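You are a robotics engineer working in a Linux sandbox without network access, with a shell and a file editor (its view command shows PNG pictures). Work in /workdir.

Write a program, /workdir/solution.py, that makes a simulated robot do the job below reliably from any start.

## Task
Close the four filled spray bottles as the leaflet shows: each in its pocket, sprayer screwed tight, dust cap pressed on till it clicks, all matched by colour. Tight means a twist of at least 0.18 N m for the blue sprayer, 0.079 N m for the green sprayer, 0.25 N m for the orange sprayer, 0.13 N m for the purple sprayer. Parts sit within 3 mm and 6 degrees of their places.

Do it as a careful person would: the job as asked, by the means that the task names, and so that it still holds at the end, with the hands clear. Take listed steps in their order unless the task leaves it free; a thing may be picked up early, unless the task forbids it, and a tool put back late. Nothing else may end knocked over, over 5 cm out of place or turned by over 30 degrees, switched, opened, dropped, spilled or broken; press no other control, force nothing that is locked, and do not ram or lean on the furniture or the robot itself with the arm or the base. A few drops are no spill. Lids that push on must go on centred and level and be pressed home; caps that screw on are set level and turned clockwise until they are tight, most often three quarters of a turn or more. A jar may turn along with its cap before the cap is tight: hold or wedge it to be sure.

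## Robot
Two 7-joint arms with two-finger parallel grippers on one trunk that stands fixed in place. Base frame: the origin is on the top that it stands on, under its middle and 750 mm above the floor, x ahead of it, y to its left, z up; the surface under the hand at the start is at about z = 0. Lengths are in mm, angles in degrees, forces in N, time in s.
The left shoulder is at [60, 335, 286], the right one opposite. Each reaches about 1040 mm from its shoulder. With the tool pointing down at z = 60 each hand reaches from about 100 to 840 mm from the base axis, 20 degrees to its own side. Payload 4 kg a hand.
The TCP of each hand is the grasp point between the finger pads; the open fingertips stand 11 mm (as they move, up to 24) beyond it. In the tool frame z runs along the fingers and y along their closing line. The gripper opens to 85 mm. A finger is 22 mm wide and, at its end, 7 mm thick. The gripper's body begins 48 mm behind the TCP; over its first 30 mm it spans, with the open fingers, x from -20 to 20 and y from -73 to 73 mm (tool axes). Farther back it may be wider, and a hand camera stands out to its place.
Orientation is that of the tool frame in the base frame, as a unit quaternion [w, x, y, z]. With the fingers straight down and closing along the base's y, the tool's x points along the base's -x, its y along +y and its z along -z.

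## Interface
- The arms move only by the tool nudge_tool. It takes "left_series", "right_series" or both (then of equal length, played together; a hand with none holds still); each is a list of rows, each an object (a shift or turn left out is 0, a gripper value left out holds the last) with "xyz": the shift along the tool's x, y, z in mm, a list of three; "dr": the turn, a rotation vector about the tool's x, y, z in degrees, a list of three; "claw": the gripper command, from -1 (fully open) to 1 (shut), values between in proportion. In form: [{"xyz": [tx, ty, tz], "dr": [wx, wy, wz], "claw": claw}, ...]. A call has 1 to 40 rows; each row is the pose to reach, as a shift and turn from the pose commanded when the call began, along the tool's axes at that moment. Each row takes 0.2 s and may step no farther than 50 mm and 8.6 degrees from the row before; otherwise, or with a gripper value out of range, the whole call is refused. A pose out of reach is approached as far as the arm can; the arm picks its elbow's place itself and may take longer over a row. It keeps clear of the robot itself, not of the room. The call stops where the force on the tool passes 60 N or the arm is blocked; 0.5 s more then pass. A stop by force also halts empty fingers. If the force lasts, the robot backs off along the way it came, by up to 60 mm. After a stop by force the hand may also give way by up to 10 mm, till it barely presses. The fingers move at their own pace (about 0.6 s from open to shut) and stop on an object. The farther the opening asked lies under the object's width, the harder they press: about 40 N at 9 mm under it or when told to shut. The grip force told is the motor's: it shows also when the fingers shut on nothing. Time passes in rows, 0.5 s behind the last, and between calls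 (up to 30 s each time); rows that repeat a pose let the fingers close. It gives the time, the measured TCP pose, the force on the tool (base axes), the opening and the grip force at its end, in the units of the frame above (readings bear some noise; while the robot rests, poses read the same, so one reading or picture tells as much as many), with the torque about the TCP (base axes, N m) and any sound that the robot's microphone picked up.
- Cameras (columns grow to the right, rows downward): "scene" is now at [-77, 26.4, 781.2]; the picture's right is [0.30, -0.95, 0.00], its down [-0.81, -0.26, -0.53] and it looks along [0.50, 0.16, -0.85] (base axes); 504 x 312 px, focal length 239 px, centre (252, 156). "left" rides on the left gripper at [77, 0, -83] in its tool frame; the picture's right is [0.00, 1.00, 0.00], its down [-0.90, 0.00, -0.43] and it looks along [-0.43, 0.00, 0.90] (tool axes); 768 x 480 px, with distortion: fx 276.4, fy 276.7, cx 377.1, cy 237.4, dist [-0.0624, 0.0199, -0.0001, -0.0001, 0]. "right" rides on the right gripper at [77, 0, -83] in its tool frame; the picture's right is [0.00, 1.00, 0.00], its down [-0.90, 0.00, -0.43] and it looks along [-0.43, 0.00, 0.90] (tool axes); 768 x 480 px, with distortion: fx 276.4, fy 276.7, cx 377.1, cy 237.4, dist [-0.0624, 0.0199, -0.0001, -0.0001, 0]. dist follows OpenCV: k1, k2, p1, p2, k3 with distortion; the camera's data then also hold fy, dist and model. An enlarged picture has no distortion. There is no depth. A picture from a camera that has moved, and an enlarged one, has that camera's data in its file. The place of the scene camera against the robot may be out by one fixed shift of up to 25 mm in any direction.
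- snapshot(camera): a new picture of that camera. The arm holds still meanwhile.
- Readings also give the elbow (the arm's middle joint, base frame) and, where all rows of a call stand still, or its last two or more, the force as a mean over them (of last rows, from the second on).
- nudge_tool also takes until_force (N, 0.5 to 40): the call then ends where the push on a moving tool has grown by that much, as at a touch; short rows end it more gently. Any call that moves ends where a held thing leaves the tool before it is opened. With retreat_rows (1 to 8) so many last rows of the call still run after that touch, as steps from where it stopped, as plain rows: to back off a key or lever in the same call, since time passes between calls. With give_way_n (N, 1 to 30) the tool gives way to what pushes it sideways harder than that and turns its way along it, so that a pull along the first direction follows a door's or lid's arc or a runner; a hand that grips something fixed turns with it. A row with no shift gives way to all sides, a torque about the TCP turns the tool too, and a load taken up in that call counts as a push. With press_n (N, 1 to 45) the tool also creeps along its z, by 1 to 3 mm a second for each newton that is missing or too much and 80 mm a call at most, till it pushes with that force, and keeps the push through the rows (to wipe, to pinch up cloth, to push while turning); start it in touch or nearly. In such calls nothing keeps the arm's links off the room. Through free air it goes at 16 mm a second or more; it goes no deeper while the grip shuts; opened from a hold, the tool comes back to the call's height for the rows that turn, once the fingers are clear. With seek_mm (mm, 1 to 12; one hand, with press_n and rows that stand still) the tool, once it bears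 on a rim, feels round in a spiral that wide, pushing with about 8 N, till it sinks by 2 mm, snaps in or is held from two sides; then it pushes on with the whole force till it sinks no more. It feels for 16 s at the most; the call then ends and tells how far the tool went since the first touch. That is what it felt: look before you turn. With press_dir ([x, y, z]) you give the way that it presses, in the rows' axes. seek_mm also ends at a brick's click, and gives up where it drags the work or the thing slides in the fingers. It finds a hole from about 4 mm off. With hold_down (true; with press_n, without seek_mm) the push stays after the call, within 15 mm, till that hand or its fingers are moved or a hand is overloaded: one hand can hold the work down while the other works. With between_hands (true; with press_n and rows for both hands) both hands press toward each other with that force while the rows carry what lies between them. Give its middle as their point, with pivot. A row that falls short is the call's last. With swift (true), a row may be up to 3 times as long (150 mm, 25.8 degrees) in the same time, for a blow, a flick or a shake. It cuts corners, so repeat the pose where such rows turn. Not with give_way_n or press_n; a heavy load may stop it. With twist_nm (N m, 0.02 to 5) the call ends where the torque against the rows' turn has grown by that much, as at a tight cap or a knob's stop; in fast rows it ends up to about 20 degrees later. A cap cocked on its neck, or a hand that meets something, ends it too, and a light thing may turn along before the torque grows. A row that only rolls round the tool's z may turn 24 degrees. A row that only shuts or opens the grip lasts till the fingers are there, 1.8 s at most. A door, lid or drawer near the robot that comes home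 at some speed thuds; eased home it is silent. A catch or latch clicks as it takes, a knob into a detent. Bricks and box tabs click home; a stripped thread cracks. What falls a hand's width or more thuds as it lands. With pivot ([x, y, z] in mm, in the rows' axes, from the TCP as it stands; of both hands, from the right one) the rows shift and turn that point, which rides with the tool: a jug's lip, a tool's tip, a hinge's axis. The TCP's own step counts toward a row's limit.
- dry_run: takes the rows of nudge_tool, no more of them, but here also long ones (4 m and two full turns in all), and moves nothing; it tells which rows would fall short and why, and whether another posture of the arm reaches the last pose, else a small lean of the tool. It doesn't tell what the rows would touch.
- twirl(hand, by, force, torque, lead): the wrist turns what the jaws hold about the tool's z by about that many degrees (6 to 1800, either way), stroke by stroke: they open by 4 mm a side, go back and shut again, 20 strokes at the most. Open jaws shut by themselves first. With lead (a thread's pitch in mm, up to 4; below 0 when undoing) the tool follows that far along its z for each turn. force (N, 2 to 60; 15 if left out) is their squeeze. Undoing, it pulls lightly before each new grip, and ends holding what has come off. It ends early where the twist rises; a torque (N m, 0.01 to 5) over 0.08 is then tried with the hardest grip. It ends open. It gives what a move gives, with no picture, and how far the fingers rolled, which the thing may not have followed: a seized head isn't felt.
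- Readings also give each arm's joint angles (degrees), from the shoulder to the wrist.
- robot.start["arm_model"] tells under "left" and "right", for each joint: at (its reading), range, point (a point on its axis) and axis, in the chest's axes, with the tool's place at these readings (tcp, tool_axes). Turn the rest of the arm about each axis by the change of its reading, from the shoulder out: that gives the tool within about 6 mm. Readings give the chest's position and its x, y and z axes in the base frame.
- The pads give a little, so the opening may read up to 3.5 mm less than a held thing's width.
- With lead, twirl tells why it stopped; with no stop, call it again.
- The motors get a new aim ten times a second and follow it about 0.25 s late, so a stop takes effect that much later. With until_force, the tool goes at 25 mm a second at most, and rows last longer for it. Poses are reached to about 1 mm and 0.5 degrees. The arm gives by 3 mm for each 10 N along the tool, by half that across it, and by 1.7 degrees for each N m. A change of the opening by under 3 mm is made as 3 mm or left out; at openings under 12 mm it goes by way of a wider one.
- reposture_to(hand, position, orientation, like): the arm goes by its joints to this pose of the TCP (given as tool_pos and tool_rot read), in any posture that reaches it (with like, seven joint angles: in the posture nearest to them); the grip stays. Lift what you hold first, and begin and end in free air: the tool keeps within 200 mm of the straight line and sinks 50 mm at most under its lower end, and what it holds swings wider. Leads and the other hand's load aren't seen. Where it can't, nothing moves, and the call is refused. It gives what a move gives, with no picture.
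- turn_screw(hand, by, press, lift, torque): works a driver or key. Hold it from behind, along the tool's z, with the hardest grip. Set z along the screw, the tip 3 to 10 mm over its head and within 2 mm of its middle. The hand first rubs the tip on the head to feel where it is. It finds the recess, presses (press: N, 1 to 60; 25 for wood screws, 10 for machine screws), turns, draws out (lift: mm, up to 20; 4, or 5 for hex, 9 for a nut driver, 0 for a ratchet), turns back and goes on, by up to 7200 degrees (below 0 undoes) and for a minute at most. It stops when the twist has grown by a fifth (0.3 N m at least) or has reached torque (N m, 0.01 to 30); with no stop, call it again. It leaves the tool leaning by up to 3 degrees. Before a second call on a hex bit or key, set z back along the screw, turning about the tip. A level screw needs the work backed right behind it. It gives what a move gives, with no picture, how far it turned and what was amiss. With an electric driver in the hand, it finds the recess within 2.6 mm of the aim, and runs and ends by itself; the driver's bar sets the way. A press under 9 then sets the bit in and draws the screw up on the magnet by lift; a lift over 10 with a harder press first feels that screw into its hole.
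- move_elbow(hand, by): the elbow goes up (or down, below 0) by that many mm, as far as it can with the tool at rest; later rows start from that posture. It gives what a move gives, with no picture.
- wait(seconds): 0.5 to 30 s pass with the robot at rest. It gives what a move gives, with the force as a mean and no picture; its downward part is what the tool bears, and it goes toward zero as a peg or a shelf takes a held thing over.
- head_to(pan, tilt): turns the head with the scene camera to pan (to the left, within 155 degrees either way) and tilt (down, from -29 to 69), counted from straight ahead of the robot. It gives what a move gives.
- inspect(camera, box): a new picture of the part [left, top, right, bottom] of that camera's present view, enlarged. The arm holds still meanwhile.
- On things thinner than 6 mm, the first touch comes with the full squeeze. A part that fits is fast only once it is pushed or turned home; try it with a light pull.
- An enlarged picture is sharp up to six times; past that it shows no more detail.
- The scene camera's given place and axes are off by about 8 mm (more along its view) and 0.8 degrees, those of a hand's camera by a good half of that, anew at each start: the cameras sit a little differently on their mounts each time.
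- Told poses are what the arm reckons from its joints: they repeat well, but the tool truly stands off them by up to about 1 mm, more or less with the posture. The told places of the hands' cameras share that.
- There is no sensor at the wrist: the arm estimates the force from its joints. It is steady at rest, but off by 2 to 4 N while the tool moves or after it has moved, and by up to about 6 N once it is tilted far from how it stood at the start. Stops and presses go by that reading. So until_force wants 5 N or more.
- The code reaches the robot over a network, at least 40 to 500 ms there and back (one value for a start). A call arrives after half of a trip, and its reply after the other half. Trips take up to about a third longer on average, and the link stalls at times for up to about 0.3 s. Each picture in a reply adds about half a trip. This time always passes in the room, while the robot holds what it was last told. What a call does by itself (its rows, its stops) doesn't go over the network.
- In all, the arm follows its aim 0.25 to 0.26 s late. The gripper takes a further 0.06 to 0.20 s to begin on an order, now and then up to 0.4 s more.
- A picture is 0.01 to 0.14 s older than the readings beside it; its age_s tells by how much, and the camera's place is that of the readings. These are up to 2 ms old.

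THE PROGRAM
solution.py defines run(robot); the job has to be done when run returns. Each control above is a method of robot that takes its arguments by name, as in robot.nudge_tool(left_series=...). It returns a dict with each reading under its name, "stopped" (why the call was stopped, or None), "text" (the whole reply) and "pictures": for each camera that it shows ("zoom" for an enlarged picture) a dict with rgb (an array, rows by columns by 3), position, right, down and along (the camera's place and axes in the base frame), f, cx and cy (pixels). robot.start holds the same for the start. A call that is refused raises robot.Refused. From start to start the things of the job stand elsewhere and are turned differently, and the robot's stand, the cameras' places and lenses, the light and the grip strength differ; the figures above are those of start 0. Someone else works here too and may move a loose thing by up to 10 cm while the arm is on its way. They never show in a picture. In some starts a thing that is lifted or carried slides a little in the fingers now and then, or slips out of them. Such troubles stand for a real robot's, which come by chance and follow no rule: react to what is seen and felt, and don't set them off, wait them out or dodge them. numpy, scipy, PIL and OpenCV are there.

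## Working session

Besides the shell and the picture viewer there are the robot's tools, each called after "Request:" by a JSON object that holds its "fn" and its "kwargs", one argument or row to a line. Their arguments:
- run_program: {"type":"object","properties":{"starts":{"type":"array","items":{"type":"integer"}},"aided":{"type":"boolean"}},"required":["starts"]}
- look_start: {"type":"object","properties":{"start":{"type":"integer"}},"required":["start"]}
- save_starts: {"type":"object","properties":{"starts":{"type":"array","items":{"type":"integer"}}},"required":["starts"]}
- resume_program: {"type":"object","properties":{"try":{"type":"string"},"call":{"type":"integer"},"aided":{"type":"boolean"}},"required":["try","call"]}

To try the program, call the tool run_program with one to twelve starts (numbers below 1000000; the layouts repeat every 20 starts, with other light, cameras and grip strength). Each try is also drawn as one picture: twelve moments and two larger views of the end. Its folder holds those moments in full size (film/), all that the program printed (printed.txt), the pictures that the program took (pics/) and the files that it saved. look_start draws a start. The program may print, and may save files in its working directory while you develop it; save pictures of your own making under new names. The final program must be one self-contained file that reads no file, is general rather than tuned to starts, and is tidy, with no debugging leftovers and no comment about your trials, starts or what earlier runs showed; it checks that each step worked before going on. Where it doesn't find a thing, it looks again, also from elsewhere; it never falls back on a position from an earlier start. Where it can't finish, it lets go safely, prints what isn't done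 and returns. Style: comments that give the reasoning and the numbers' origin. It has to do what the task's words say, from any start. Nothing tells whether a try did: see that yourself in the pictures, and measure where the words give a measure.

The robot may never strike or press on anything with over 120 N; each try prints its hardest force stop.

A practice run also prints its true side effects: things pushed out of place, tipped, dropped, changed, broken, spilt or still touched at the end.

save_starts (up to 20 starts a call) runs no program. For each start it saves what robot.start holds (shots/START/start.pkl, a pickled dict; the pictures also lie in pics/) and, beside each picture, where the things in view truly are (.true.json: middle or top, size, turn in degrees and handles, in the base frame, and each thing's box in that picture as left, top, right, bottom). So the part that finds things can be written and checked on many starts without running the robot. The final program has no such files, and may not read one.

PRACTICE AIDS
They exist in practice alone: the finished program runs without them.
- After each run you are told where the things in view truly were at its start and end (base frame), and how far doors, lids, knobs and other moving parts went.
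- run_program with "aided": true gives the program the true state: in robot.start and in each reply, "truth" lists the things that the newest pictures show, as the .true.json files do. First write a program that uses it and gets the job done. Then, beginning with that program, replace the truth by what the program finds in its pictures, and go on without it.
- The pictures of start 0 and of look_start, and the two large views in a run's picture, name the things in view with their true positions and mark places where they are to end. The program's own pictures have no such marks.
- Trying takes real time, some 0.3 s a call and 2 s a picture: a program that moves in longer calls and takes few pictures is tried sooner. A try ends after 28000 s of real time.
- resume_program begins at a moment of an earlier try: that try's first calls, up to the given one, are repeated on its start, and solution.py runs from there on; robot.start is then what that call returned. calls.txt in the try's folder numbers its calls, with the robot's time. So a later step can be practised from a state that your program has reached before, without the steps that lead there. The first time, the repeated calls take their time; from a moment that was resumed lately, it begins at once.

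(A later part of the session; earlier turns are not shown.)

Request:
{"fn": "run_program", "kwargs": {
  "starts": [111,112,113,114,115,116,117,119,120,121,123,125]
}}

```text
start 111: the program ran to its end; ended at 954 s after 482 calls; force stops 0; side effects: none; picture: runs/028_start111/film.png
truly, at the start (base frame, mm): fresh cleaner bottle middle [327.0, 66.0, 48.0], turned 2.0 degrees; mint cleaner bottle middle [424.0, 70.0, 48.0], turned 42.0 degrees; orange cleaner bottle middle [329.0, 6.0, 48.0], turned 82.0 degrees; lavender cleaner bottle middle [426.0, 10.0, 48.0], turned 122.0 degrees; blue sprayer middle [281.0, 374.0, 57.0], turned -86.0 degrees; blue dust cap middle [227.0, 420.0, 96.0], turned 4.0 degrees; green sprayer middle [380.0, 382.0, 57.0], turned -86.0 degrees; green dust cap middle [277.0, 424.0, 96.0], turned 4.0 degrees; orange sprayer middle [231.0, 370.0, 57.0], turned -86.0 degrees; orange dust cap middle [327.0, 428.0, 96.0], turned 4.0 degrees; purple sprayer middle [330.0, 378.0, 57.0], turned -86.0 degrees; purple dust cap middle [376.0, 432.0, 96.0], turned 4.0 degrees; filled bottle tray middle [376.0, 38.0, 6.0], turned -88.0 degrees; green sprayer button middle [380.0, 382.0, 114.0], slid to -0.0 (shut 0.0, open 6.0); purple sprayer button middle [330.0, 378.0, 114.0], slid to -0.0 (shut 0.0, open 6.0); blue sprayer button middle [281.0, 374.0, 114.0], slid to -0.0 (shut 0.0, open 6.0)
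truly, at the end (base frame, mm): fresh cleaner bottle middle [340.0, 257.0, 52.0], turned 169.0 degrees; mint cleaner bottle middle [339.0, 183.0, 52.0], turned -123.0 degrees; orange cleaner bottle middle [264.0, 258.0, 52.0], turned -113.0 degrees; lavender cleaner bottle middle [265.0, 182.0, 52.0], turned -42.0 degrees; blue sprayer middle [340.0, 257.0, 60.0], turned 15.0 degrees; blue dust cap middle [340.0, 257.0, 116.0], turned -15.0 degrees; green sprayer middle [339.0, 183.0, 60.0], turned 32.0 degrees; green dust cap middle [339.0, 183.0, 116.0], turned -29.0 degrees; orange sprayer middle [264.0, 258.0, 60.0], turned 9.0 degrees; orange dust cap middle [264.0, 258.0, 116.0], turned -21.0 degrees; purple sprayer middle [265.0, 182.0, 60.0], turned 25.0 degrees; purple dust cap middle [265.0, 182.0, 116.0], turned -37.0 degrees; dust cap middle [395.0, -248.0, 112.0], turned 40.0 degrees; black spray button middle [395.0, -248.0, 113.0], slid to -0.0 (shut 0.0, open 6.0); sprayer middle [395.0, -248.0, 56.0], turned 40.0 degrees; dust cap middle [472.0, -277.0, 112.0], turned -70.0 degrees
truly, parts that move: green sprayer button slides from 0 (shut) to 6 (open) mm: -0 at the start, -0 to -0 on the way, -0 at the end; purple sprayer button slides from 0 (shut) to 6 (open) mm: -0 at the start, -0 to -0 on the way, -0 at the end; blue sprayer button slides from 0 (shut) to 6 (open) mm: -0 at the start, -0 to -0 on the way, -0 at the end; orange sprayer button slides from 0 (shut) to 6 (open) mm: -0 at the start, -0 to -0 on the way, -0 at the end; black spray button slides from 0 (shut) to 6 (open) mm: -0 at the start, -0 to -0 on the way, -0 at the end
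All four bottles are closed.

start 112: the program ran to its end; ended at 781 s after 508 calls; force stops 0; side effects: none; picture: runs/028_start112/film.png
truly, at the start (base frame, mm): fresh cleaner bottle middle [302.0, 60.0, 48.0], turned 5.0 degrees; mint cleaner bottle middle [399.0, 68.0, 48.0], turned 45.0 degrees; orange cleaner bottle middle [306.0, 0.0, 48.0], turned 85.0 degrees; lavender cleaner bottle middle [404.0, 8.0, 48.0], turned 125.0 degrees; blue sprayer middle [312.0, 420.0, 57.0], turned -93.0 degrees; blue dust cap middle [265.0, 473.0, 96.0], turned -3.0 degrees; green sprayer middle [412.0, 415.0, 57.0], turned -93.0 degrees; green dust cap middle [315.0, 470.0, 96.0], turned -3.0 degrees; orange sprayer middle [262.0, 423.0, 57.0], turned -93.0 degrees; orange dust cap middle [365.0, 468.0, 96.0], turned -3.0 degrees; purple sprayer middle [362.0, 418.0, 57.0], turned -93.0 degrees; purple dust cap middle [415.0, 465.0, 96.0], turned -3.0 degrees; green sprayer button middle [412.0, 415.0, 114.0], slid to -0.0 (shut 0.0, open 6.0); purple sprayer button middle [362.0, 418.0, 114.0], slid to -0.0 (shut 0.0, open 6.0); blue sprayer button middle [312.0, 420.0, 114.0], slid to -0.0 (shut 0.0, open 6.0); orange sprayer button middle [262.0, 423.0, 114.0], slid to -0.0 (shut 0.0, open 6.0)
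truly, at the end (base frame, mm): fresh cleaner bottle middle [340.0, 256.0, 52.0], turned -180.0 degrees; mint cleaner bottle middle [341.0, 181.0, 52.0], turned -122.0 degrees; orange cleaner bottle middle [265.0, 256.0, 52.0], turned -95.0 degrees; lavender cleaner bottle middle [266.0, 180.0, 52.0], turned -54.0 degrees; blue sprayer middle [340.0, 256.0, 60.0], turned 25.0 degrees; blue dust cap middle [340.0, 256.0, 116.0], turned -15.0 degrees; green sprayer middle [341.0, 181.0, 60.0], turned 43.0 degrees; green dust cap middle [341.0, 181.0, 116.0], turned -29.0 degrees; orange sprayer middle [265.0, 256.0, 60.0], turned 45.0 degrees; orange dust cap middle [265.0, 256.0, 116.0], turned -21.0 degrees; purple sprayer middle [266.0, 180.0, 60.0], turned 9.0 degrees; purple dust cap middle [266.0, 180.0, 116.0], turned -53.0 degrees; dust cap middle [395.0, -248.0, 112.0], turned 40.0 degrees; black spray button middle [395.0, -248.0, 113.0], slid to -0.0 (shut 0.0, open 6.0); sprayer middle [395.0, -248.0, 56.0], turned 40.0 degrees; dust cap middle [472.0, -277.0, 112.0], turned -70.0 degrees
truly, parts that move: green sprayer button slides from 0 (shut) to 6 (open) mm: -0 at the start, -0 to -0 on the way, -0 at the end; purple sprayer button slides from 0 (shut) to 6 (open) mm: -0 at the start, -0 to -0 on the way, -0 at the end; blue sprayer button slides from 0 (shut) to 6 (open) mm: -0 at the start, -0 to -0 on the way, -0 at the end; orange sprayer button slides from 0 (shut) to 6 (open) mm: -0 at the start, -0 to -0 on the way, -0 at the end; black spray button slides from 0 (shut) to 6 (open) mm: -0 at the start, -0 to -0 on the way, -0 at the end
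All four bottles are closed.

start 113: the program ran to its end; ended at 812 s after 518 calls; force stops 0; side effects: none; picture: runs/028_start113/film.png
truly, at the start (base frame, mm): fresh cleaner bottle middle [308.0, 132.0, 48.0], turned 3.0 degrees; mint cleaner bottle middle [406.0, 137.0, 48.0], turned 43.0 degrees; orange cleaner bottle middle [311.0, 73.0, 48.0], turned 83.0 degrees; lavender cleaner bottle middle [408.0, 77.0, 48.0], turned 123.0 degrees; blue sprayer middle [287.0, 451.0, 57.0], turned -97.0 degrees; green sprayer middle [386.0, 438.0, 57.0], turned -97.0 degrees; green dust cap middle [293.0, 501.0, 96.0], turned -7.0 degrees; orange sprayer middle [237.0, 458.0, 57.0], turned -97.0 degrees; orange dust cap middle [343.0, 494.0, 96.0], turned -7.0 degrees; purple sprayer middle [336.0, 445.0, 57.0], turned -97.0 degrees; purple dust cap middle [392.0, 488.0, 96.0], turned -7.0 degrees; green sprayer button middle [386.0, 438.0, 114.0], slid to -0.0 (shut 0.0, open 6.0); purple sprayer button middle [336.0, 445.0, 114.0], slid to -0.0 (shut 0.0, open 6.0); blue sprayer button middle [287.0, 451.0, 114.0], slid to -0.0 (shut 0.0, open 6.0); sprayer rack middle [315.0, 473.0, 43.0], turned -97.0 degrees; filled bottle tray middle [358.0, 105.0, 6.0], turned -87.0 degrees
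truly, at the end (base frame, mm): fresh cleaner bottle middle [341.0, 306.0, 52.0], turned 176.0 degrees; mint cleaner bottle middle [341.0, 231.0, 52.0], turned -145.0 degrees; orange cleaner bottle middle [265.0, 305.0, 52.0], turned -105.0 degrees; lavender cleaner bottle middle [266.0, 230.0, 52.0], turned -64.0 degrees; blue sprayer middle [341.0, 306.0, 60.0], turned 33.0 degrees; blue dust cap middle [341.0, 306.0, 116.0], turned -5.0 degrees; green sprayer middle [341.0, 231.0, 60.0], turned 16.0 degrees; green dust cap middle [341.0, 231.0, 116.0], turned -20.0 degrees; orange sprayer middle [265.0, 305.0, 60.0], turned 15.0 degrees; orange dust cap middle [265.0, 305.0, 116.0], turned -7.0 degrees; purple sprayer middle [266.0, 230.0, 60.0], turned 10.0 degrees; purple dust cap middle [266.0, 230.0, 116.0], turned -26.0 degrees; dust cap middle [395.0, -198.0, 112.0], turned 40.0 degrees; black spray button middle [395.0, -198.0, 113.0], slid to -0.0 (shut 0.0, open 6.0); dust cap middle [472.0, -227.0, 112.0], turned -70.0 degrees; sprayer middle [395.0, -198.0, 56.0], turned 40.0 degrees
truly, parts that move: green sprayer button slides from 0 (shut) to 6 (open) mm: -0 at the start, -0 to -0 on the way, -0 at the end; purple sprayer button slides from 0 (shut) to 6 (open) mm: -0 at the start, -0 to -0 on the way, -0 at the end; blue sprayer button slides from 0 (shut) to 6 (open) mm: -0 at the start, -0 to -0 on the way, -0 at the end; black spray button slides from 0 (shut) to 6 (open) mm: -0 at the start, -0 to -0 on the way, -0 at the end; orange sprayer button slides from 0 (shut) to 6 (open) mm: -0 at the start, -0 to -0 on the way, -0 at the end; white spray button slides from 0 (shut) to 6 (open) mm: -0 at the start, -0 to -0 on the way, -0 at the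 end
All four bottles are closed.

start 114: the program ran to its end; ended at 1019 s after 502 calls; force stops 0; side effects: spilled 39 ml or g; something was spilt; picture: runs/028_start114/film.png
truly, at the start (base frame, mm): fresh cleaner bottle middle [229.0, 56.0, 48.0], turned -1.0 degrees; mint cleaner bottle middle [327.0, 55.0, 48.0], turned 39.0 degrees; orange cleaner bottle middle [228.0, -4.0, 48.0], turned 79.0 degrees; lavender cleaner bottle middle [326.0, -5.0, 48.0], turned 119.0 degrees; blue sprayer middle [195.0, 411.0, 57.0], turned -94.0 degrees; blue dust cap middle [149.0, 464.0, 96.0], turned -4.0 degrees; green sprayer middle [295.0, 404.0, 57.0], turned -94.0 degrees; green dust cap middle [198.0, 461.0, 96.0], turned -4.0 degrees; orange sprayer middle [145.0, 414.0, 57.0], turned -94.0 degrees; orange dust cap middle [248.0, 458.0, 96.0], turned -4.0 degrees; purple sprayer middle [245.0, 408.0, 57.0], turned -94.0 degrees; purple dust cap middle [298.0, 454.0, 96.0], turned -4.0 degrees; green sprayer button middle [295.0, 404.0, 114.0], slid to -0.0 (shut 0.0, open 6.0); purple sprayer button middle [245.0, 408.0, 114.0], slid to -0.0 (shut 0.0, open 6.0); blue sprayer button middle [195.0, 411.0, 114.0], slid to -0.0 (shut 0.0, open 6.0); capping leaflet middle [538.0, 215.0, 133.0], turned -93.0 degrees
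truly, at the end (base frame, mm): fresh cleaner bottle middle [258.0, 256.0, 52.0], turned 171.0 degrees; mint cleaner bottle middle [258.0, 181.0, 52.0], turned -128.0 degrees; orange cleaner bottle middle [156.0, 231.0, 49.0], turned 134.0 degrees; lavender cleaner bottle middle [183.0, 181.0, 52.0], turned -53.0 degrees; blue sprayer middle [258.0, 256.0, 60.0], turned 15.0 degrees; blue dust cap middle [258.0, 256.0, 116.0], turned -23.0 degrees; green sprayer middle [258.0, 181.0, 60.0], turned 18.0 degrees; green dust cap middle [258.0, 181.0, 116.0], turned -21.0 degrees; orange sprayer middle [145.0, 414.0, 57.0], turned -94.0 degrees; orange dust cap middle [248.0, 458.0, 96.0], turned -4.0 degrees; purple sprayer middle [183.0, 181.0, 60.0], turned 8.0 degrees; purple dust cap middle [183.0, 181.0, 116.0], turned -52.0 degrees; dust cap middle [295.0, -248.0, 112.0], turned 40.0 degrees; dust cap middle [372.0, -277.0, 112.0], turned -70.0 degrees; black spray button middle [295.0, -248.0, 113.0], slid to -0.0 (shut 0.0, open 6.0); white spray button middle [372.0, -277.0, 113.0], slid to -0.0 (shut 0.0, open 6.0)
truly, parts that move: green sprayer button slides from 0 (shut) to 6 (open) mm: -0 at the start, -0 to -0 on the way, -0 at the end; purple sprayer button slides from 0 (shut) to 6 (open) mm: -0 at the start, -0 to -0 on the way, -0 at the end; blue sprayer button slides from 0 (shut) to 6 (open) mm: -0 at the start, -0 to -0 on the way, -0 at the end; orange sprayer button slides from 0 (shut) to 6 (open) mm: -0 at the start, -0 to -0 on the way, -0 at the end; black spray button slides from 0 (shut) to 6 (open) mm: -0 at the start, -0 to -0 on the way, -0 at the end; white spray button slides from 0 (shut) to 6 (open) mm: -0 at the start, -0 to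 -0 on the way, -0 at the end
Not done: the orange bottle into its pocket (the bottle is nowhere to be seen standing), nor the steps that follow on it.

start 115: the program ran to its end; ended at 771 s after 475 calls; force stops 0; side effects: none; picture: runs/028_start115/film.png
truly, at the start (base frame, mm): fresh cleaner bottle middle [303.0, 59.0, 48.0], turned -5.0 degrees; mint cleaner bottle middle [400.0, 51.0, 48.0], turned 35.0 degrees; orange cleaner bottle middle [298.0, -1.0, 48.0], turned 75.0 degrees; lavender cleaner bottle middle [395.0, -9.0, 48.0], turned 115.0 degrees; blue sprayer middle [321.0, 373.0, 57.0], turned -85.0 degrees; blue dust cap middle [267.0, 419.0, 96.0], turned 5.0 degrees; green sprayer middle [421.0, 381.0, 57.0], turned -85.0 degrees; green dust cap middle [317.0, 423.0, 96.0], turned 5.0 degrees; orange sprayer middle [271.0, 369.0, 57.0], turned -85.0 degrees; orange dust cap middle [367.0, 427.0, 96.0], turned 5.0 degrees; purple sprayer middle [371.0, 377.0, 57.0], turned -85.0 degrees; purple dust cap middle [417.0, 431.0, 96.0], turned 5.0 degrees; green sprayer button middle [421.0, 381.0, 114.0], slid to -0.0 (shut 0.0, open 6.0); dust cap middle [708.0, 538.0, 108.0], turned -83.0 degrees; white spray button middle [708.0, 538.0, 109.0], slid to -0.0 (shut 0.0, open 6.0); purple sprayer button middle [371.0, 377.0, 114.0], slid to -0.0 (shut 0.0, open 6.0)
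truly, at the end (base frame, mm): fresh cleaner bottle middle [339.0, 258.0, 52.0], turned 172.0 degrees; mint cleaner bottle middle [339.0, 183.0, 52.0], turned -139.0 degrees; orange cleaner bottle middle [264.0, 258.0, 52.0], turned -116.0 degrees; lavender cleaner bottle middle [265.0, 183.0, 52.0], turned -47.0 degrees; blue sprayer middle [339.0, 258.0, 60.0], turned 27.0 degrees; blue dust cap middle [339.0, 258.0, 116.0], turned -16.0 degrees; green sprayer middle [339.0, 183.0, 60.0], turned 23.0 degrees; green dust cap middle [339.0, 183.0, 116.0], turned -29.0 degrees; orange sprayer middle [264.0, 258.0, 60.0], turned 15.0 degrees; orange dust cap middle [264.0, 258.0, 116.0], turned -21.0 degrees; purple sprayer middle [265.0, 183.0, 60.0], turned 26.0 degrees; purple dust cap middle [265.0, 183.0, 116.0], turned -37.0 degrees; dust cap middle [395.0, -248.0, 112.0], turned 40.0 degrees; black spray button middle [395.0, -248.0, 113.0], slid to -0.0 (shut 0.0, open 6.0); sprayer middle [395.0, -248.0, 56.0], turned 40.0 degrees; dust cap middle [472.0, -277.0, 112.0], turned -70.0 degrees
truly, parts that move: green sprayer button slides from 0 (shut) to 6 (open) mm: -0 at the start, -0 to -0 on the way, -0 at the end; white spray button slides from 0 (shut) to 6 (open) mm: -0 at the start, -0 to -0 on the way, -0 at the end; purple sprayer button slides from 0 (shut) to 6 (open) mm: -0 at the start, -0 to -0 on the way, -0 at the end; blue sprayer button slides from 0 (shut) to 6 (open) mm: -0 at the start, -0 to -0 on the way, -0 at the end; orange sprayer button slides from 0 (shut) to 6 (open) mm: -0 at the start, -0 to -0 on the way, -0 at the end; black spray button slides from 0 (shut) to 6 (open) mm: -0 at the start, -0 to -0 on the way, -0 at the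 end
All four bottles are closed.

start 116: the program ran to its end; ended at 833 s after 493 calls; force stops 0; side effects: none; picture: runs/028_start116/film.png
truly, at the start (base frame, mm): fresh cleaner bottle middle [283.0, 33.0, 48.0], turned -3.0 degrees; mint cleaner bottle middle [381.0, 29.0, 48.0], turned 37.0 degrees; orange cleaner bottle middle [280.0, -27.0, 48.0], turned 77.0 degrees; lavender cleaner bottle middle [378.0, -31.0, 48.0], turned 117.0 degrees; blue sprayer middle [227.0, 352.0, 57.0], turned -106.0 degrees; green sprayer middle [323.0, 325.0, 57.0], turned -106.0 degrees; green dust cap middle [241.0, 400.0, 96.0], turned -16.0 degrees; orange dust cap middle [289.0, 386.0, 96.0], turned -16.0 degrees; purple sprayer middle [275.0, 338.0, 57.0], turned -106.0 degrees; purple dust cap middle [337.0, 373.0, 96.0], turned -16.0 degrees; filled bottle tray middle [331.0, 1.0, 6.0], turned -93.0 degrees; capping leaflet middle [599.0, 124.0, 133.0], turned -89.0 degrees; green sprayer button middle [323.0, 325.0, 114.0], slid to -0.0 (shut 0.0, open 6.0); purple sprayer button middle [275.0, 338.0, 114.0], slid to -0.0 (shut 0.0, open 6.0); capping block middle [252.0, 170.0, 15.0], turned -90.0 degrees; blue sprayer button middle [227.0, 352.0, 114.0], slid to -0.0 (shut 0.0, open 6.0)
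truly, at the end (base frame, mm): fresh cleaner bottle middle [289.0, 208.0, 52.0], turned 177.0 degrees; mint cleaner bottle middle [289.0, 134.0, 52.0], turned -140.0 degrees; orange cleaner bottle middle [214.0, 208.0, 52.0], turned -112.0 degrees; lavender cleaner bottle middle [214.0, 133.0, 52.0], turned -69.0 degrees; blue sprayer middle [289.0, 208.0, 60.0], turned 16.0 degrees; blue dust cap middle [289.0, 208.0, 116.0], turned -29.0 degrees; green sprayer middle [289.0, 134.0, 60.0], turned 6.0 degrees; green dust cap middle [289.0, 134.0, 116.0], turned -42.0 degrees; orange sprayer middle [214.0, 208.0, 60.0], turned -1.0 degrees; orange dust cap middle [214.0, 208.0, 116.0], turned -23.0 degrees; purple sprayer middle [214.0, 133.0, 60.0], turned -14.0 degrees; purple dust cap middle [214.0, 133.0, 116.0], turned -53.0 degrees; dust cap middle [345.0, -298.0, 112.0], turned 40.0 degrees; black spray button middle [345.0, -298.0, 113.0], slid to -0.0 (shut 0.0, open 6.0); dust cap middle [422.0, -327.0, 112.0], turned -70.0 degrees; white spray button middle [422.0, -327.0, 113.0], slid to -0.0 (shut 0.0, open 6.0)
truly, parts that move: green sprayer button slides from 0 (shut) to 6 (open) mm: -0 at the start, -0 to -0 on the way, -0 at the end; purple sprayer button slides from 0 (shut) to 6 (open) mm: -0 at the start, -0 to -0 on the way, -0 at the end; blue sprayer button slides from 0 (shut) to 6 (open) mm: -0 at the start, -0 to -0 on the way, -0 at the end; black spray button slides from 0 (shut) to 6 (open) mm: -0 at the start, -0 to -0 on the way, -0 at the end; white spray button slides from 0 (shut) to 6 (open) mm: -0 at the start, -0 to -0 on the way, -0 at the end; orange sprayer button slides from 0 (shut) to 6 (open) mm: -0 at the start, -0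 to -0 on the way, -0 at the end
All four bottles are closed.

start 117: the program ran to its end; ended at 734 s after 461 calls; force stops 0; side effects: none; picture: runs/028_start117/film.png
truly, at the start (base frame, mm): fresh cleaner bottle middle [336.0, 62.0, 48.0], turned 10.0 degrees; mint cleaner bottle middle [432.0, 79.0, 48.0], turned 50.0 degrees; orange cleaner bottle middle [347.0, 3.0, 48.0], turned 90.0 degrees; lavender cleaner bottle middle [443.0, 20.0, 48.0], turned 130.0 degrees; blue sprayer middle [297.0, 408.0, 57.0], turned -95.0 degrees; blue dust cap middle [251.0, 462.0, 96.0], turned -5.0 degrees; green sprayer middle [396.0, 400.0, 57.0], turned -95.0 degrees; green dust cap middle [301.0, 458.0, 96.0], turned -5.0 degrees; orange sprayer middle [247.0, 412.0, 57.0], turned -95.0 degrees; orange dust cap middle [350.0, 454.0, 96.0], turned -5.0 degrees; purple sprayer middle [347.0, 404.0, 57.0], turned -95.0 degrees; purple dust cap middle [400.0, 450.0, 96.0], turned -5.0 degrees; purple sprayer button middle [347.0, 404.0, 114.0], slid to -0.0 (shut 0.0, open 6.0); green sprayer button middle [396.0, 400.0, 114.0], slid to -0.0 (shut 0.0, open 6.0); blue sprayer button middle [297.0, 408.0, 114.0], slid to -0.0 (shut 0.0, open 6.0); orange sprayer button middle [247.0, 412.0, 114.0], slid to -0.0 (shut 0.0, open 6.0)
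truly, at the end (base frame, mm): fresh cleaner bottle middle [340.0, 257.0, 52.0], turned -169.0 degrees; mint cleaner bottle middle [340.0, 183.0, 52.0], turned -119.0 degrees; orange cleaner bottle middle [264.0, 258.0, 52.0], turned -100.0 degrees; lavender cleaner bottle middle [264.0, 183.0, 52.0], turned -37.0 degrees; blue sprayer middle [340.0, 257.0, 60.0], turned 30.0 degrees; blue dust cap middle [340.0, 257.0, 116.0], turned -16.0 degrees; green sprayer middle [340.0, 183.0, 60.0], turned 29.0 degrees; green dust cap middle [340.0, 183.0, 116.0], turned -29.0 degrees; orange sprayer middle [264.0, 258.0, 60.0], turned 15.0 degrees; orange dust cap middle [264.0, 258.0, 116.0], turned -20.0 degrees; purple sprayer middle [264.0, 183.0, 60.0], turned 20.0 degrees; purple dust cap middle [264.0, 183.0, 116.0], turned -36.0 degrees; dust cap middle [395.0, -248.0, 112.0], turned 40.0 degrees; black spray button middle [395.0, -248.0, 113.0], slid to -0.0 (shut 0.0, open 6.0); sprayer middle [395.0, -248.0, 56.0], turned 40.0 degrees; dust cap middle [472.0, -277.0, 112.0], turned -70.0 degrees
truly, parts that move: purple sprayer button slides from 0 (shut) to 6 (open) mm: -0 at the start, -0 to -0 on the way, -0 at the end; green sprayer button slides from 0 (shut) to 6 (open) mm: -0 at the start, -0 to -0 on the way, -0 at the end; blue sprayer button slides from 0 (shut) to 6 (open) mm: -0 at the start, -0 to -0 on the way, -0 at the end; orange sprayer button slides from 0 (shut) to 6 (open) mm: -0 at the start, -0 to -0 on the way, -0 at the end; black spray button slides from 0 (shut) to 6 (open) mm: -0 at the start, -0 to -0 on the way, -0 at the end; white spray button slides from 0 (shut) to 6 (open) mm: -0 at the start, -0 to -0 on the way, -0 at the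 end
All four bottles are closed.

start 119: the program ran to its end; ended at 849 s after 500 calls; force stops 0; side effects: none; picture: runs/028_start119/film.png
truly, at the start (base frame, mm): fresh cleaner bottle middle [245.0, 10.0, 48.0], turned 14.0 degrees; mint cleaner bottle middle [339.0, 33.0, 48.0], turned 54.0 degrees; orange cleaner bottle middle [259.0, -48.0, 48.0], turned 94.0 degrees; lavender cleaner bottle middle [354.0, -25.0, 48.0], turned 134.0 degrees; blue sprayer middle [265.0, 370.0, 57.0], turned -91.0 degrees; blue dust cap middle [217.0, 421.0, 96.0], turned -1.0 degrees; green sprayer middle [365.0, 368.0, 57.0], turned -91.0 degrees; green dust cap middle [267.0, 420.0, 96.0], turned -1.0 degrees; orange sprayer middle [215.0, 371.0, 57.0], turned -91.0 degrees; orange dust cap middle [317.0, 419.0, 96.0], turned -1.0 degrees; purple sprayer middle [315.0, 369.0, 57.0], turned -91.0 degrees; purple dust cap middle [367.0, 418.0, 96.0], turned -1.0 degrees; green sprayer button middle [365.0, 368.0, 114.0], slid to -0.0 (shut 0.0, open 6.0); purple sprayer button middle [315.0, 369.0, 114.0], slid to -0.0 (shut 0.0, open 6.0); filled bottle tray middle [299.0, -7.0, 6.0], turned -76.0 degrees; blue sprayer button middle [265.0, 370.0, 114.0], slid to -0.0 (shut 0.0, open 6.0)
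truly, at the end (base frame, mm): fresh cleaner bottle middle [289.0, 208.0, 52.0], turned -174.0 degrees; mint cleaner bottle middle [290.0, 133.0, 52.0], turned -118.0 degrees; orange cleaner bottle middle [214.0, 208.0, 52.0], turned -98.0 degrees; lavender cleaner bottle middle [215.0, 134.0, 52.0], turned -60.0 degrees; blue sprayer middle [289.0, 208.0, 60.0], turned 7.0 degrees; blue dust cap middle [289.0, 208.0, 116.0], turned -29.0 degrees; green sprayer middle [290.0, 133.0, 60.0], turned 22.0 degrees; green dust cap middle [290.0, 133.0, 116.0], turned -42.0 degrees; orange sprayer middle [214.0, 208.0, 60.0], turned -7.0 degrees; purple sprayer middle [215.0, 134.0, 60.0], turned -22.0 degrees; purple dust cap middle [215.0, 134.0, 116.0], turned -53.0 degrees; dust cap middle [345.0, -298.0, 112.0], turned 40.0 degrees; black spray button middle [345.0, -298.0, 113.0], slid to -0.0 (shut 0.0, open 6.0); dust cap middle [422.0, -327.0, 112.0], turned -70.0 degrees; white spray button middle [422.0, -327.0, 113.0], slid to -0.0 (shut 0.0, open 6.0); sprayer middle [345.0, -298.0, 56.0], turned 40.0 degrees
truly, parts that move: green sprayer button slides from 0 (shut) to 6 (open) mm: -0 at the start, -0 to -0 on the way, -0 at the end; purple sprayer button slides from 0 (shut) to 6 (open) mm: -0 at the start, -0 to -0 on the way, -0 at the end; blue sprayer button slides from 0 (shut) to 6 (open) mm: -0 at the start, -0 to -0 on the way, -0 at the end; orange sprayer button slides from 0 (shut) to 6 (open) mm: -0 at the start, -0 to -0 on the way, -0 at the end; black spray button slides from 0 (shut) to 6 (open) mm: -0 at the start, -0 to -0 on the way, -0 at the end; white spray button slides from 0 (shut) to 6 (open) mm: -0 at the start, -0 to -0 on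 the way, -0 at the end
All four bottles are closed.

start 120: the program ran to its end; ended at 873 s after 487 calls; force stops 0; side effects: none; picture: runs/028_start120/film.png
truly, at the start (base frame, mm): fresh cleaner bottle middle [300.0, 75.0, 48.0], turned 4.0 degrees; mint cleaner bottle middle [397.0, 81.0, 48.0], turned 44.0 degrees; orange cleaner bottle middle [303.0, 15.0, 48.0], turned 84.0 degrees; lavender cleaner bottle middle [401.0, 21.0, 48.0], turned 124.0 degrees; blue sprayer middle [308.0, 376.0, 57.0], turned -80.0 degrees; blue dust cap middle [250.0, 416.0, 96.0], turned 10.0 degrees; green sprayer middle [406.0, 393.0, 57.0], turned -80.0 degrees; green dust cap middle [299.0, 425.0, 96.0], turned 10.0 degrees; orange sprayer middle [259.0, 367.0, 57.0], turned -80.0 degrees; orange dust cap middle [348.0, 434.0, 96.0], turned 10.0 degrees; purple sprayer middle [357.0, 384.0, 57.0], turned -80.0 degrees; purple dust cap middle [397.0, 442.0, 96.0], turned 10.0 degrees; purple sprayer button middle [357.0, 384.0, 114.0], slid to -0.0 (shut 0.0, open 6.0); green sprayer button middle [406.0, 393.0, 114.0], slid to -0.0 (shut 0.0, open 6.0); blue sprayer button middle [308.0, 376.0, 114.0], slid to -0.0 (shut 0.0, open 6.0); filled bottle tray middle [350.0, 48.0, 6.0], turned -86.0 degrees
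truly, at the end (base frame, mm): fresh cleaner bottle middle [340.0, 258.0, 52.0], turned 174.0 degrees; mint cleaner bottle middle [340.0, 183.0, 52.0], turned -125.0 degrees; orange cleaner bottle middle [264.0, 258.0, 52.0], turned -108.0 degrees; lavender cleaner bottle middle [264.0, 182.0, 52.0], turned -64.0 degrees; blue sprayer middle [340.0, 258.0, 60.0], turned 20.0 degrees; blue dust cap middle [340.0, 258.0, 116.0], turned -15.0 degrees; green sprayer middle [340.0, 183.0, 60.0], turned 28.0 degrees; green dust cap middle [340.0, 183.0, 116.0], turned -29.0 degrees; orange sprayer middle [264.0, 258.0, 60.0], turned 15.0 degrees; orange dust cap middle [264.0, 258.0, 116.0], turned -20.0 degrees; purple sprayer middle [264.0, 182.0, 60.0], turned 0.0 degrees; purple dust cap middle [264.0, 182.0, 116.0], turned -37.0 degrees; dust cap middle [395.0, -248.0, 112.0], turned 40.0 degrees; black spray button middle [395.0, -248.0, 113.0], slid to -0.0 (shut 0.0, open 6.0); sprayer middle [395.0, -248.0, 56.0], turned 40.0 degrees; dust cap middle [472.0, -277.0, 112.0], turned -70.0 degrees
truly, parts that move: purple sprayer button slides from 0 (shut) to 6 (open) mm: -0 at the start, -0 to -0 on the way, -0 at the end; green sprayer button slides from 0 (shut) to 6 (open) mm: -0 at the start, -0 to -0 on the way, -0 at the end; blue sprayer button slides from 0 (shut) to 6 (open) mm: -0 at the start, -0 to -0 on the way, -0 at the end; orange sprayer button slides from 0 (shut) to 6 (open) mm: -0 at the start, -0 to -0 on the way, -0 at the end; black spray button slides from 0 (shut) to 6 (open) mm: -0 at the start, -0 to -0 on the way, -0 at the end; white spray button slides from 0 (shut) to 6 (open) mm: -0 at the start, -0 to -0 on the way, -0 at the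 end
All four bottles are closed.

start 121: the program ran to its end; ended at 871 s after 522 calls; force stops 0; side effects: none; picture: runs/028_start121/film.png
truly, at the start (base frame, mm): fresh cleaner bottle middle [265.0, 120.0, 48.0], turned -10.0 degrees; mint cleaner bottle middle [361.0, 104.0, 48.0], turned 30.0 degrees; orange cleaner bottle middle [254.0, 61.0, 48.0], turned 70.0 degrees; lavender cleaner bottle middle [350.0, 44.0, 48.0], turned 110.0 degrees; blue sprayer middle [249.0, 453.0, 57.0], turned -102.0 degrees; green sprayer middle [347.0, 433.0, 57.0], turned -102.0 degrees; green dust cap middle [260.0, 502.0, 96.0], turned -12.0 degrees; orange dust cap middle [309.0, 492.0, 96.0], turned -12.0 degrees; purple sprayer middle [298.0, 443.0, 57.0], turned -102.0 degrees; purple dust cap middle [358.0, 482.0, 96.0], turned -12.0 degrees; green sprayer button middle [347.0, 433.0, 114.0], slid to -0.0 (shut 0.0, open 6.0); purple sprayer button middle [298.0, 443.0, 114.0], slid to -0.0 (shut 0.0, open 6.0); blue sprayer button middle [249.0, 453.0, 114.0], slid to -0.0 (shut 0.0, open 6.0); dust cap middle [345.0, -198.0, 112.0], turned 40.0 degrees; black spray button middle [345.0, -198.0, 113.0], slid to -0.0 (shut 0.0, open 6.0); sprayer middle [345.0, -198.0, 56.0], turned 40.0 degrees
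truly, at the end (base frame, mm): fresh cleaner bottle middle [289.0, 308.0, 52.0], turned 167.0 degrees; mint cleaner bottle middle [289.0, 232.0, 52.0], turned -159.0 degrees; orange cleaner bottle middle [215.0, 308.0, 52.0], turned -111.0 degrees; lavender cleaner bottle middle [215.0, 233.0, 52.0], turned -54.0 degrees; blue sprayer middle [289.0, 308.0, 60.0], turned 35.0 degrees; blue dust cap middle [289.0, 308.0, 116.0], turned -7.0 degrees; green sprayer middle [289.0, 232.0, 60.0], turned 14.0 degrees; green dust cap middle [289.0, 232.0, 116.0], turned -24.0 degrees; orange sprayer middle [215.0, 308.0, 60.0], turned 32.0 degrees; orange dust cap middle [215.0, 308.0, 116.0], turned -10.0 degrees; purple sprayer middle [215.0, 233.0, 60.0], turned 30.0 degrees; purple dust cap middle [215.0, 233.0, 116.0], turned -34.0 degrees; dust cap middle [345.0, -198.0, 112.0], turned 40.0 degrees; black spray button middle [345.0, -198.0, 113.0], slid to -0.0 (shut 0.0, open 6.0); dust cap middle [422.0, -227.0, 112.0], turned -70.0 degrees; white spray button middle [422.0, -227.0, 113.0], slid to -0.0 (shut 0.0, open 6.0)
truly, parts that move: green sprayer button slides from 0 (shut) to 6 (open) mm: -0 at the start, -0 to -0 on the way, -0 at the end; purple sprayer button slides from 0 (shut) to 6 (open) mm: -0 at the start, -0 to -0 on the way, -0 at the end; blue sprayer button slides from 0 (shut) to 6 (open) mm: -0 at the start, -0 to -0 on the way, -0 at the end; black spray button slides from 0 (shut) to 6 (open) mm: -0 at the start, -0 to -0 on the way, -0 at the end; orange sprayer button slides from 0 (shut) to 6 (open) mm: -0 at the start, -0 to -0 on the way, -0 at the end; white spray button slides from 0 (shut) to 6 (open) mm: -0 at the start, -0 to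 -0 on the way, -0 at the end
All four bottles are closed.

start 123: the program ran to its end; ended at 1135 s after 579 calls; force stops 0; side effects: none; picture: runs/028_start123/film.png
truly, at the start (base frame, mm): fresh cleaner bottle middle [217.0, 124.0, 48.0], turned -15.0 degrees; mint cleaner bottle middle [311.0, 99.0, 48.0], turned 25.0 degrees; orange cleaner bottle middle [202.0, 66.0, 48.0], turned 65.0 degrees; lavender cleaner bottle middle [296.0, 41.0, 48.0], turned 105.0 degrees; blue sprayer middle [211.0, 443.0, 57.0], turned -74.0 degrees; green sprayer middle [308.0, 470.0, 57.0], turned -74.0 degrees; green dust cap middle [198.0, 491.0, 96.0], turned 16.0 degrees; orange sprayer middle [163.0, 429.0, 57.0], turned -74.0 degrees; orange dust cap middle [246.0, 504.0, 96.0], turned 16.0 degrees; purple sprayer middle [259.0, 456.0, 57.0], turned -74.0 degrees; purple dust cap middle [294.0, 518.0, 96.0], turned 16.0 degrees; green sprayer button middle [308.0, 470.0, 114.0], slid to -0.0 (shut 0.0, open 6.0); purple sprayer button middle [259.0, 456.0, 114.0], slid to -0.0 (shut 0.0, open 6.0); blue sprayer button middle [211.0, 443.0, 114.0], slid to -0.0 (shut 0.0, open 6.0); capping leaflet middle [561.0, 129.0, 133.0], turned -105.0 degrees; dust cap middle [295.0, -198.0, 112.0], turned 40.0 degrees
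truly, at the end (base frame, mm): fresh cleaner bottle middle [277.0, 310.0, 52.0], turned 156.0 degrees; mint cleaner bottle middle [276.0, 235.0, 52.0], turned -148.0 degrees; orange cleaner bottle middle [201.0, 310.0, 52.0], turned -121.0 degrees; lavender cleaner bottle middle [201.0, 235.0, 52.0], turned -83.0 degrees; blue sprayer middle [277.0, 310.0, 60.0], turned 30.0 degrees; blue dust cap middle [277.0, 310.0, 116.0], turned -7.0 degrees; green sprayer middle [276.0, 235.0, 60.0], turned 27.0 degrees; green dust cap middle [276.0, 235.0, 116.0], turned -25.0 degrees; orange sprayer middle [201.0, 310.0, 60.0], turned 30.0 degrees; orange dust cap middle [201.0, 310.0, 116.0], turned -10.0 degrees; purple sprayer middle [201.0, 235.0, 60.0], turned 15.0 degrees; purple dust cap middle [201.0, 235.0, 116.0], turned -35.0 degrees; dust cap middle [372.0, -227.0, 112.0], turned -70.0 degrees; white spray button middle [372.0, -227.0, 113.0], slid to -0.0 (shut 0.0, open 6.0); dust cap middle [295.0, -198.0, 112.0], turned 40.0 degrees; black spray button middle [295.0, -198.0, 113.0], slid to -0.0 (shut 0.0, open 6.0)
truly, parts that move: green sprayer button slides from 0 (shut) to 6 (open) mm: -0 at the start, -0 to -0 on the way, -0 at the end; purple sprayer button slides from 0 (shut) to 6 (open) mm: -0 at the start, -0 to -0 on the way, -0 at the end; blue sprayer button slides from 0 (shut) to 6 (open) mm: -0 at the start, -0 to -0 on the way, -0 at the end; orange sprayer button slides from 0 (shut) to 6 (open) mm: -0 at the start, -0 to -0 on the way, -0 at the end; white spray button slides from 0 (shut) to 6 (open) mm: -0 at the start, -0 to -0 on the way, -0 at the end; black spray button slides from 0 (shut) to 6 (open) mm: -0 at the start, -0 to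 -0 on the way, -0 at the end
All four bottles are closed.

start 125: the program ran to its end; ended at 863 s after 490 calls; force stops 0; side effects: none; picture: runs/028_start125/film.png
truly, at the start (base frame, mm): fresh cleaner bottle middle [297.0, 47.0, 48.0], turned 6.0 degrees; mint cleaner bottle middle [394.0, 57.0, 48.0], turned 46.0 degrees; orange cleaner bottle middle [303.0, -12.0, 48.0], turned 86.0 degrees; lavender cleaner bottle middle [400.0, -3.0, 48.0], turned 126.0 degrees; blue sprayer middle [316.0, 380.0, 57.0], turned -78.0 degrees; blue dust cap middle [256.0, 418.0, 96.0], turned 12.0 degrees; green sprayer middle [413.0, 401.0, 57.0], turned -78.0 degrees; green dust cap middle [305.0, 429.0, 96.0], turned 12.0 degrees; orange sprayer middle [267.0, 369.0, 57.0], turned -78.0 degrees; orange dust cap middle [354.0, 439.0, 96.0], turned 12.0 degrees; purple sprayer middle [364.0, 390.0, 57.0], turned -78.0 degrees; purple dust cap middle [403.0, 449.0, 96.0], turned 12.0 degrees; green sprayer button middle [413.0, 401.0, 114.0], slid to -0.0 (shut 0.0, open 6.0); purple sprayer button middle [364.0, 390.0, 114.0], slid to -0.0 (shut 0.0, open 6.0); blue sprayer button middle [316.0, 380.0, 114.0], slid to -0.0 (shut 0.0, open 6.0); orange sprayer button middle [267.0, 369.0, 114.0], slid to -0.0 (shut 0.0, open 6.0)
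truly, at the end (base frame, mm): fresh cleaner bottle middle [340.0, 257.0, 52.0], turned -179.0 degrees; mint cleaner bottle middle [340.0, 182.0, 52.0], turned -142.0 degrees; orange cleaner bottle middle [264.0, 258.0, 52.0], turned -111.0 degrees; lavender cleaner bottle middle [264.0, 183.0, 52.0], turned -65.0 degrees; blue sprayer middle [340.0, 257.0, 60.0], turned 24.0 degrees; blue dust cap middle [340.0, 257.0, 116.0], turned -15.0 degrees; green sprayer middle [340.0, 182.0, 60.0], turned 9.0 degrees; green dust cap middle [340.0, 182.0, 116.0], turned -29.0 degrees; orange sprayer middle [264.0, 258.0, 60.0], turned 8.0 degrees; orange dust cap middle [264.0, 258.0, 116.0], turned -21.0 degrees; purple sprayer middle [264.0, 183.0, 60.0], turned -3.0 degrees; purple dust cap middle [264.0, 183.0, 116.0], turned -37.0 degrees; dust cap middle [395.0, -248.0, 112.0], turned 40.0 degrees; black spray button middle [395.0, -248.0, 113.0], slid to -0.0 (shut 0.0, open 6.0); sprayer middle [395.0, -248.0, 56.0], turned 40.0 degrees; dust cap middle [472.0, -277.0, 112.0], turned -70.0 degrees
truly, parts that move: green sprayer button slides from 0 (shut) to 6 (open) mm: -0 at the start, -0 to -0 on the way, -0 at the end; purple sprayer button slides from 0 (shut) to 6 (open) mm: -0 at the start, -0 to -0 on the way, -0 at the end; blue sprayer button slides from 0 (shut) to 6 (open) mm: -0 at the start, -0 to -0 on the way, -0 at the end; orange sprayer button slides from 0 (shut) to 6 (open) mm: -0 at the start, -0 to -0 on the way, -0 at the end; black spray button slides from 0 (shut) to 6 (open) mm: -0 at the start, -0 to -0 on the way, -0 at the end
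All four bottles are closed.
```

```bash
cd /workdir; ls; ls runs | tail -30; grep -h SETBACK runs/028_start*/log.txt | head -40
```

```text
all_truth.txt
blk.py
build.sh
cal_t.py
calib0.npy
e1.py
e2.py
ev.py
ev2.py
ev3.py
ev4.py
gz.py
hops.py
ih_t.py
lay.json
lay.py
lib0.py
m1.py
m2.py
m3.py
m4.py
mock.py
mont.py
mv.py
old
pics
reg.py
rt.py
runs
shots
solution.py
src
start0
sub.py
t2.py
t3.py
tl.py
tw.py
tw2.py
tw3.py
vt.py
vw.py
025_start63
025_start65
025_start67
025_start69
025_start73
025_start78
026_start82
026_start84
026_start86
026_start88
026_start89
026_start90
026_start91
026_start98
027_start11
027_start2
027_start4
027_start9
028_start111
028_start112
028_start113
028_start114
028_start115
028_start116
028_start117
028_start119
028_start120
028_start121
028_start123
028_start125
SETBACK the orange bottle into its pocket stopped in row 13 (right hand): the held thing left the tool; the commanded pose is now the measured one
SETBACK the orange bottle into its pocket the bottle is nowhere to be seen standing
SETBACK the orange bottle into its pocket the bottle is nowhere to be seen standing
SETBACK the orange bottle into its pocket the bottle is nowhere to be seen standing
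SETBACK the green sprayer onto its bottle the collar would not go over the neck
SETBACK the green bottle into its pocket stopped in row 5 (right hand): the held thing left the tool; the commanded pose is now the measured one
SETBACK the purple sprayer onto its bottle the collar would not go over the neck
```

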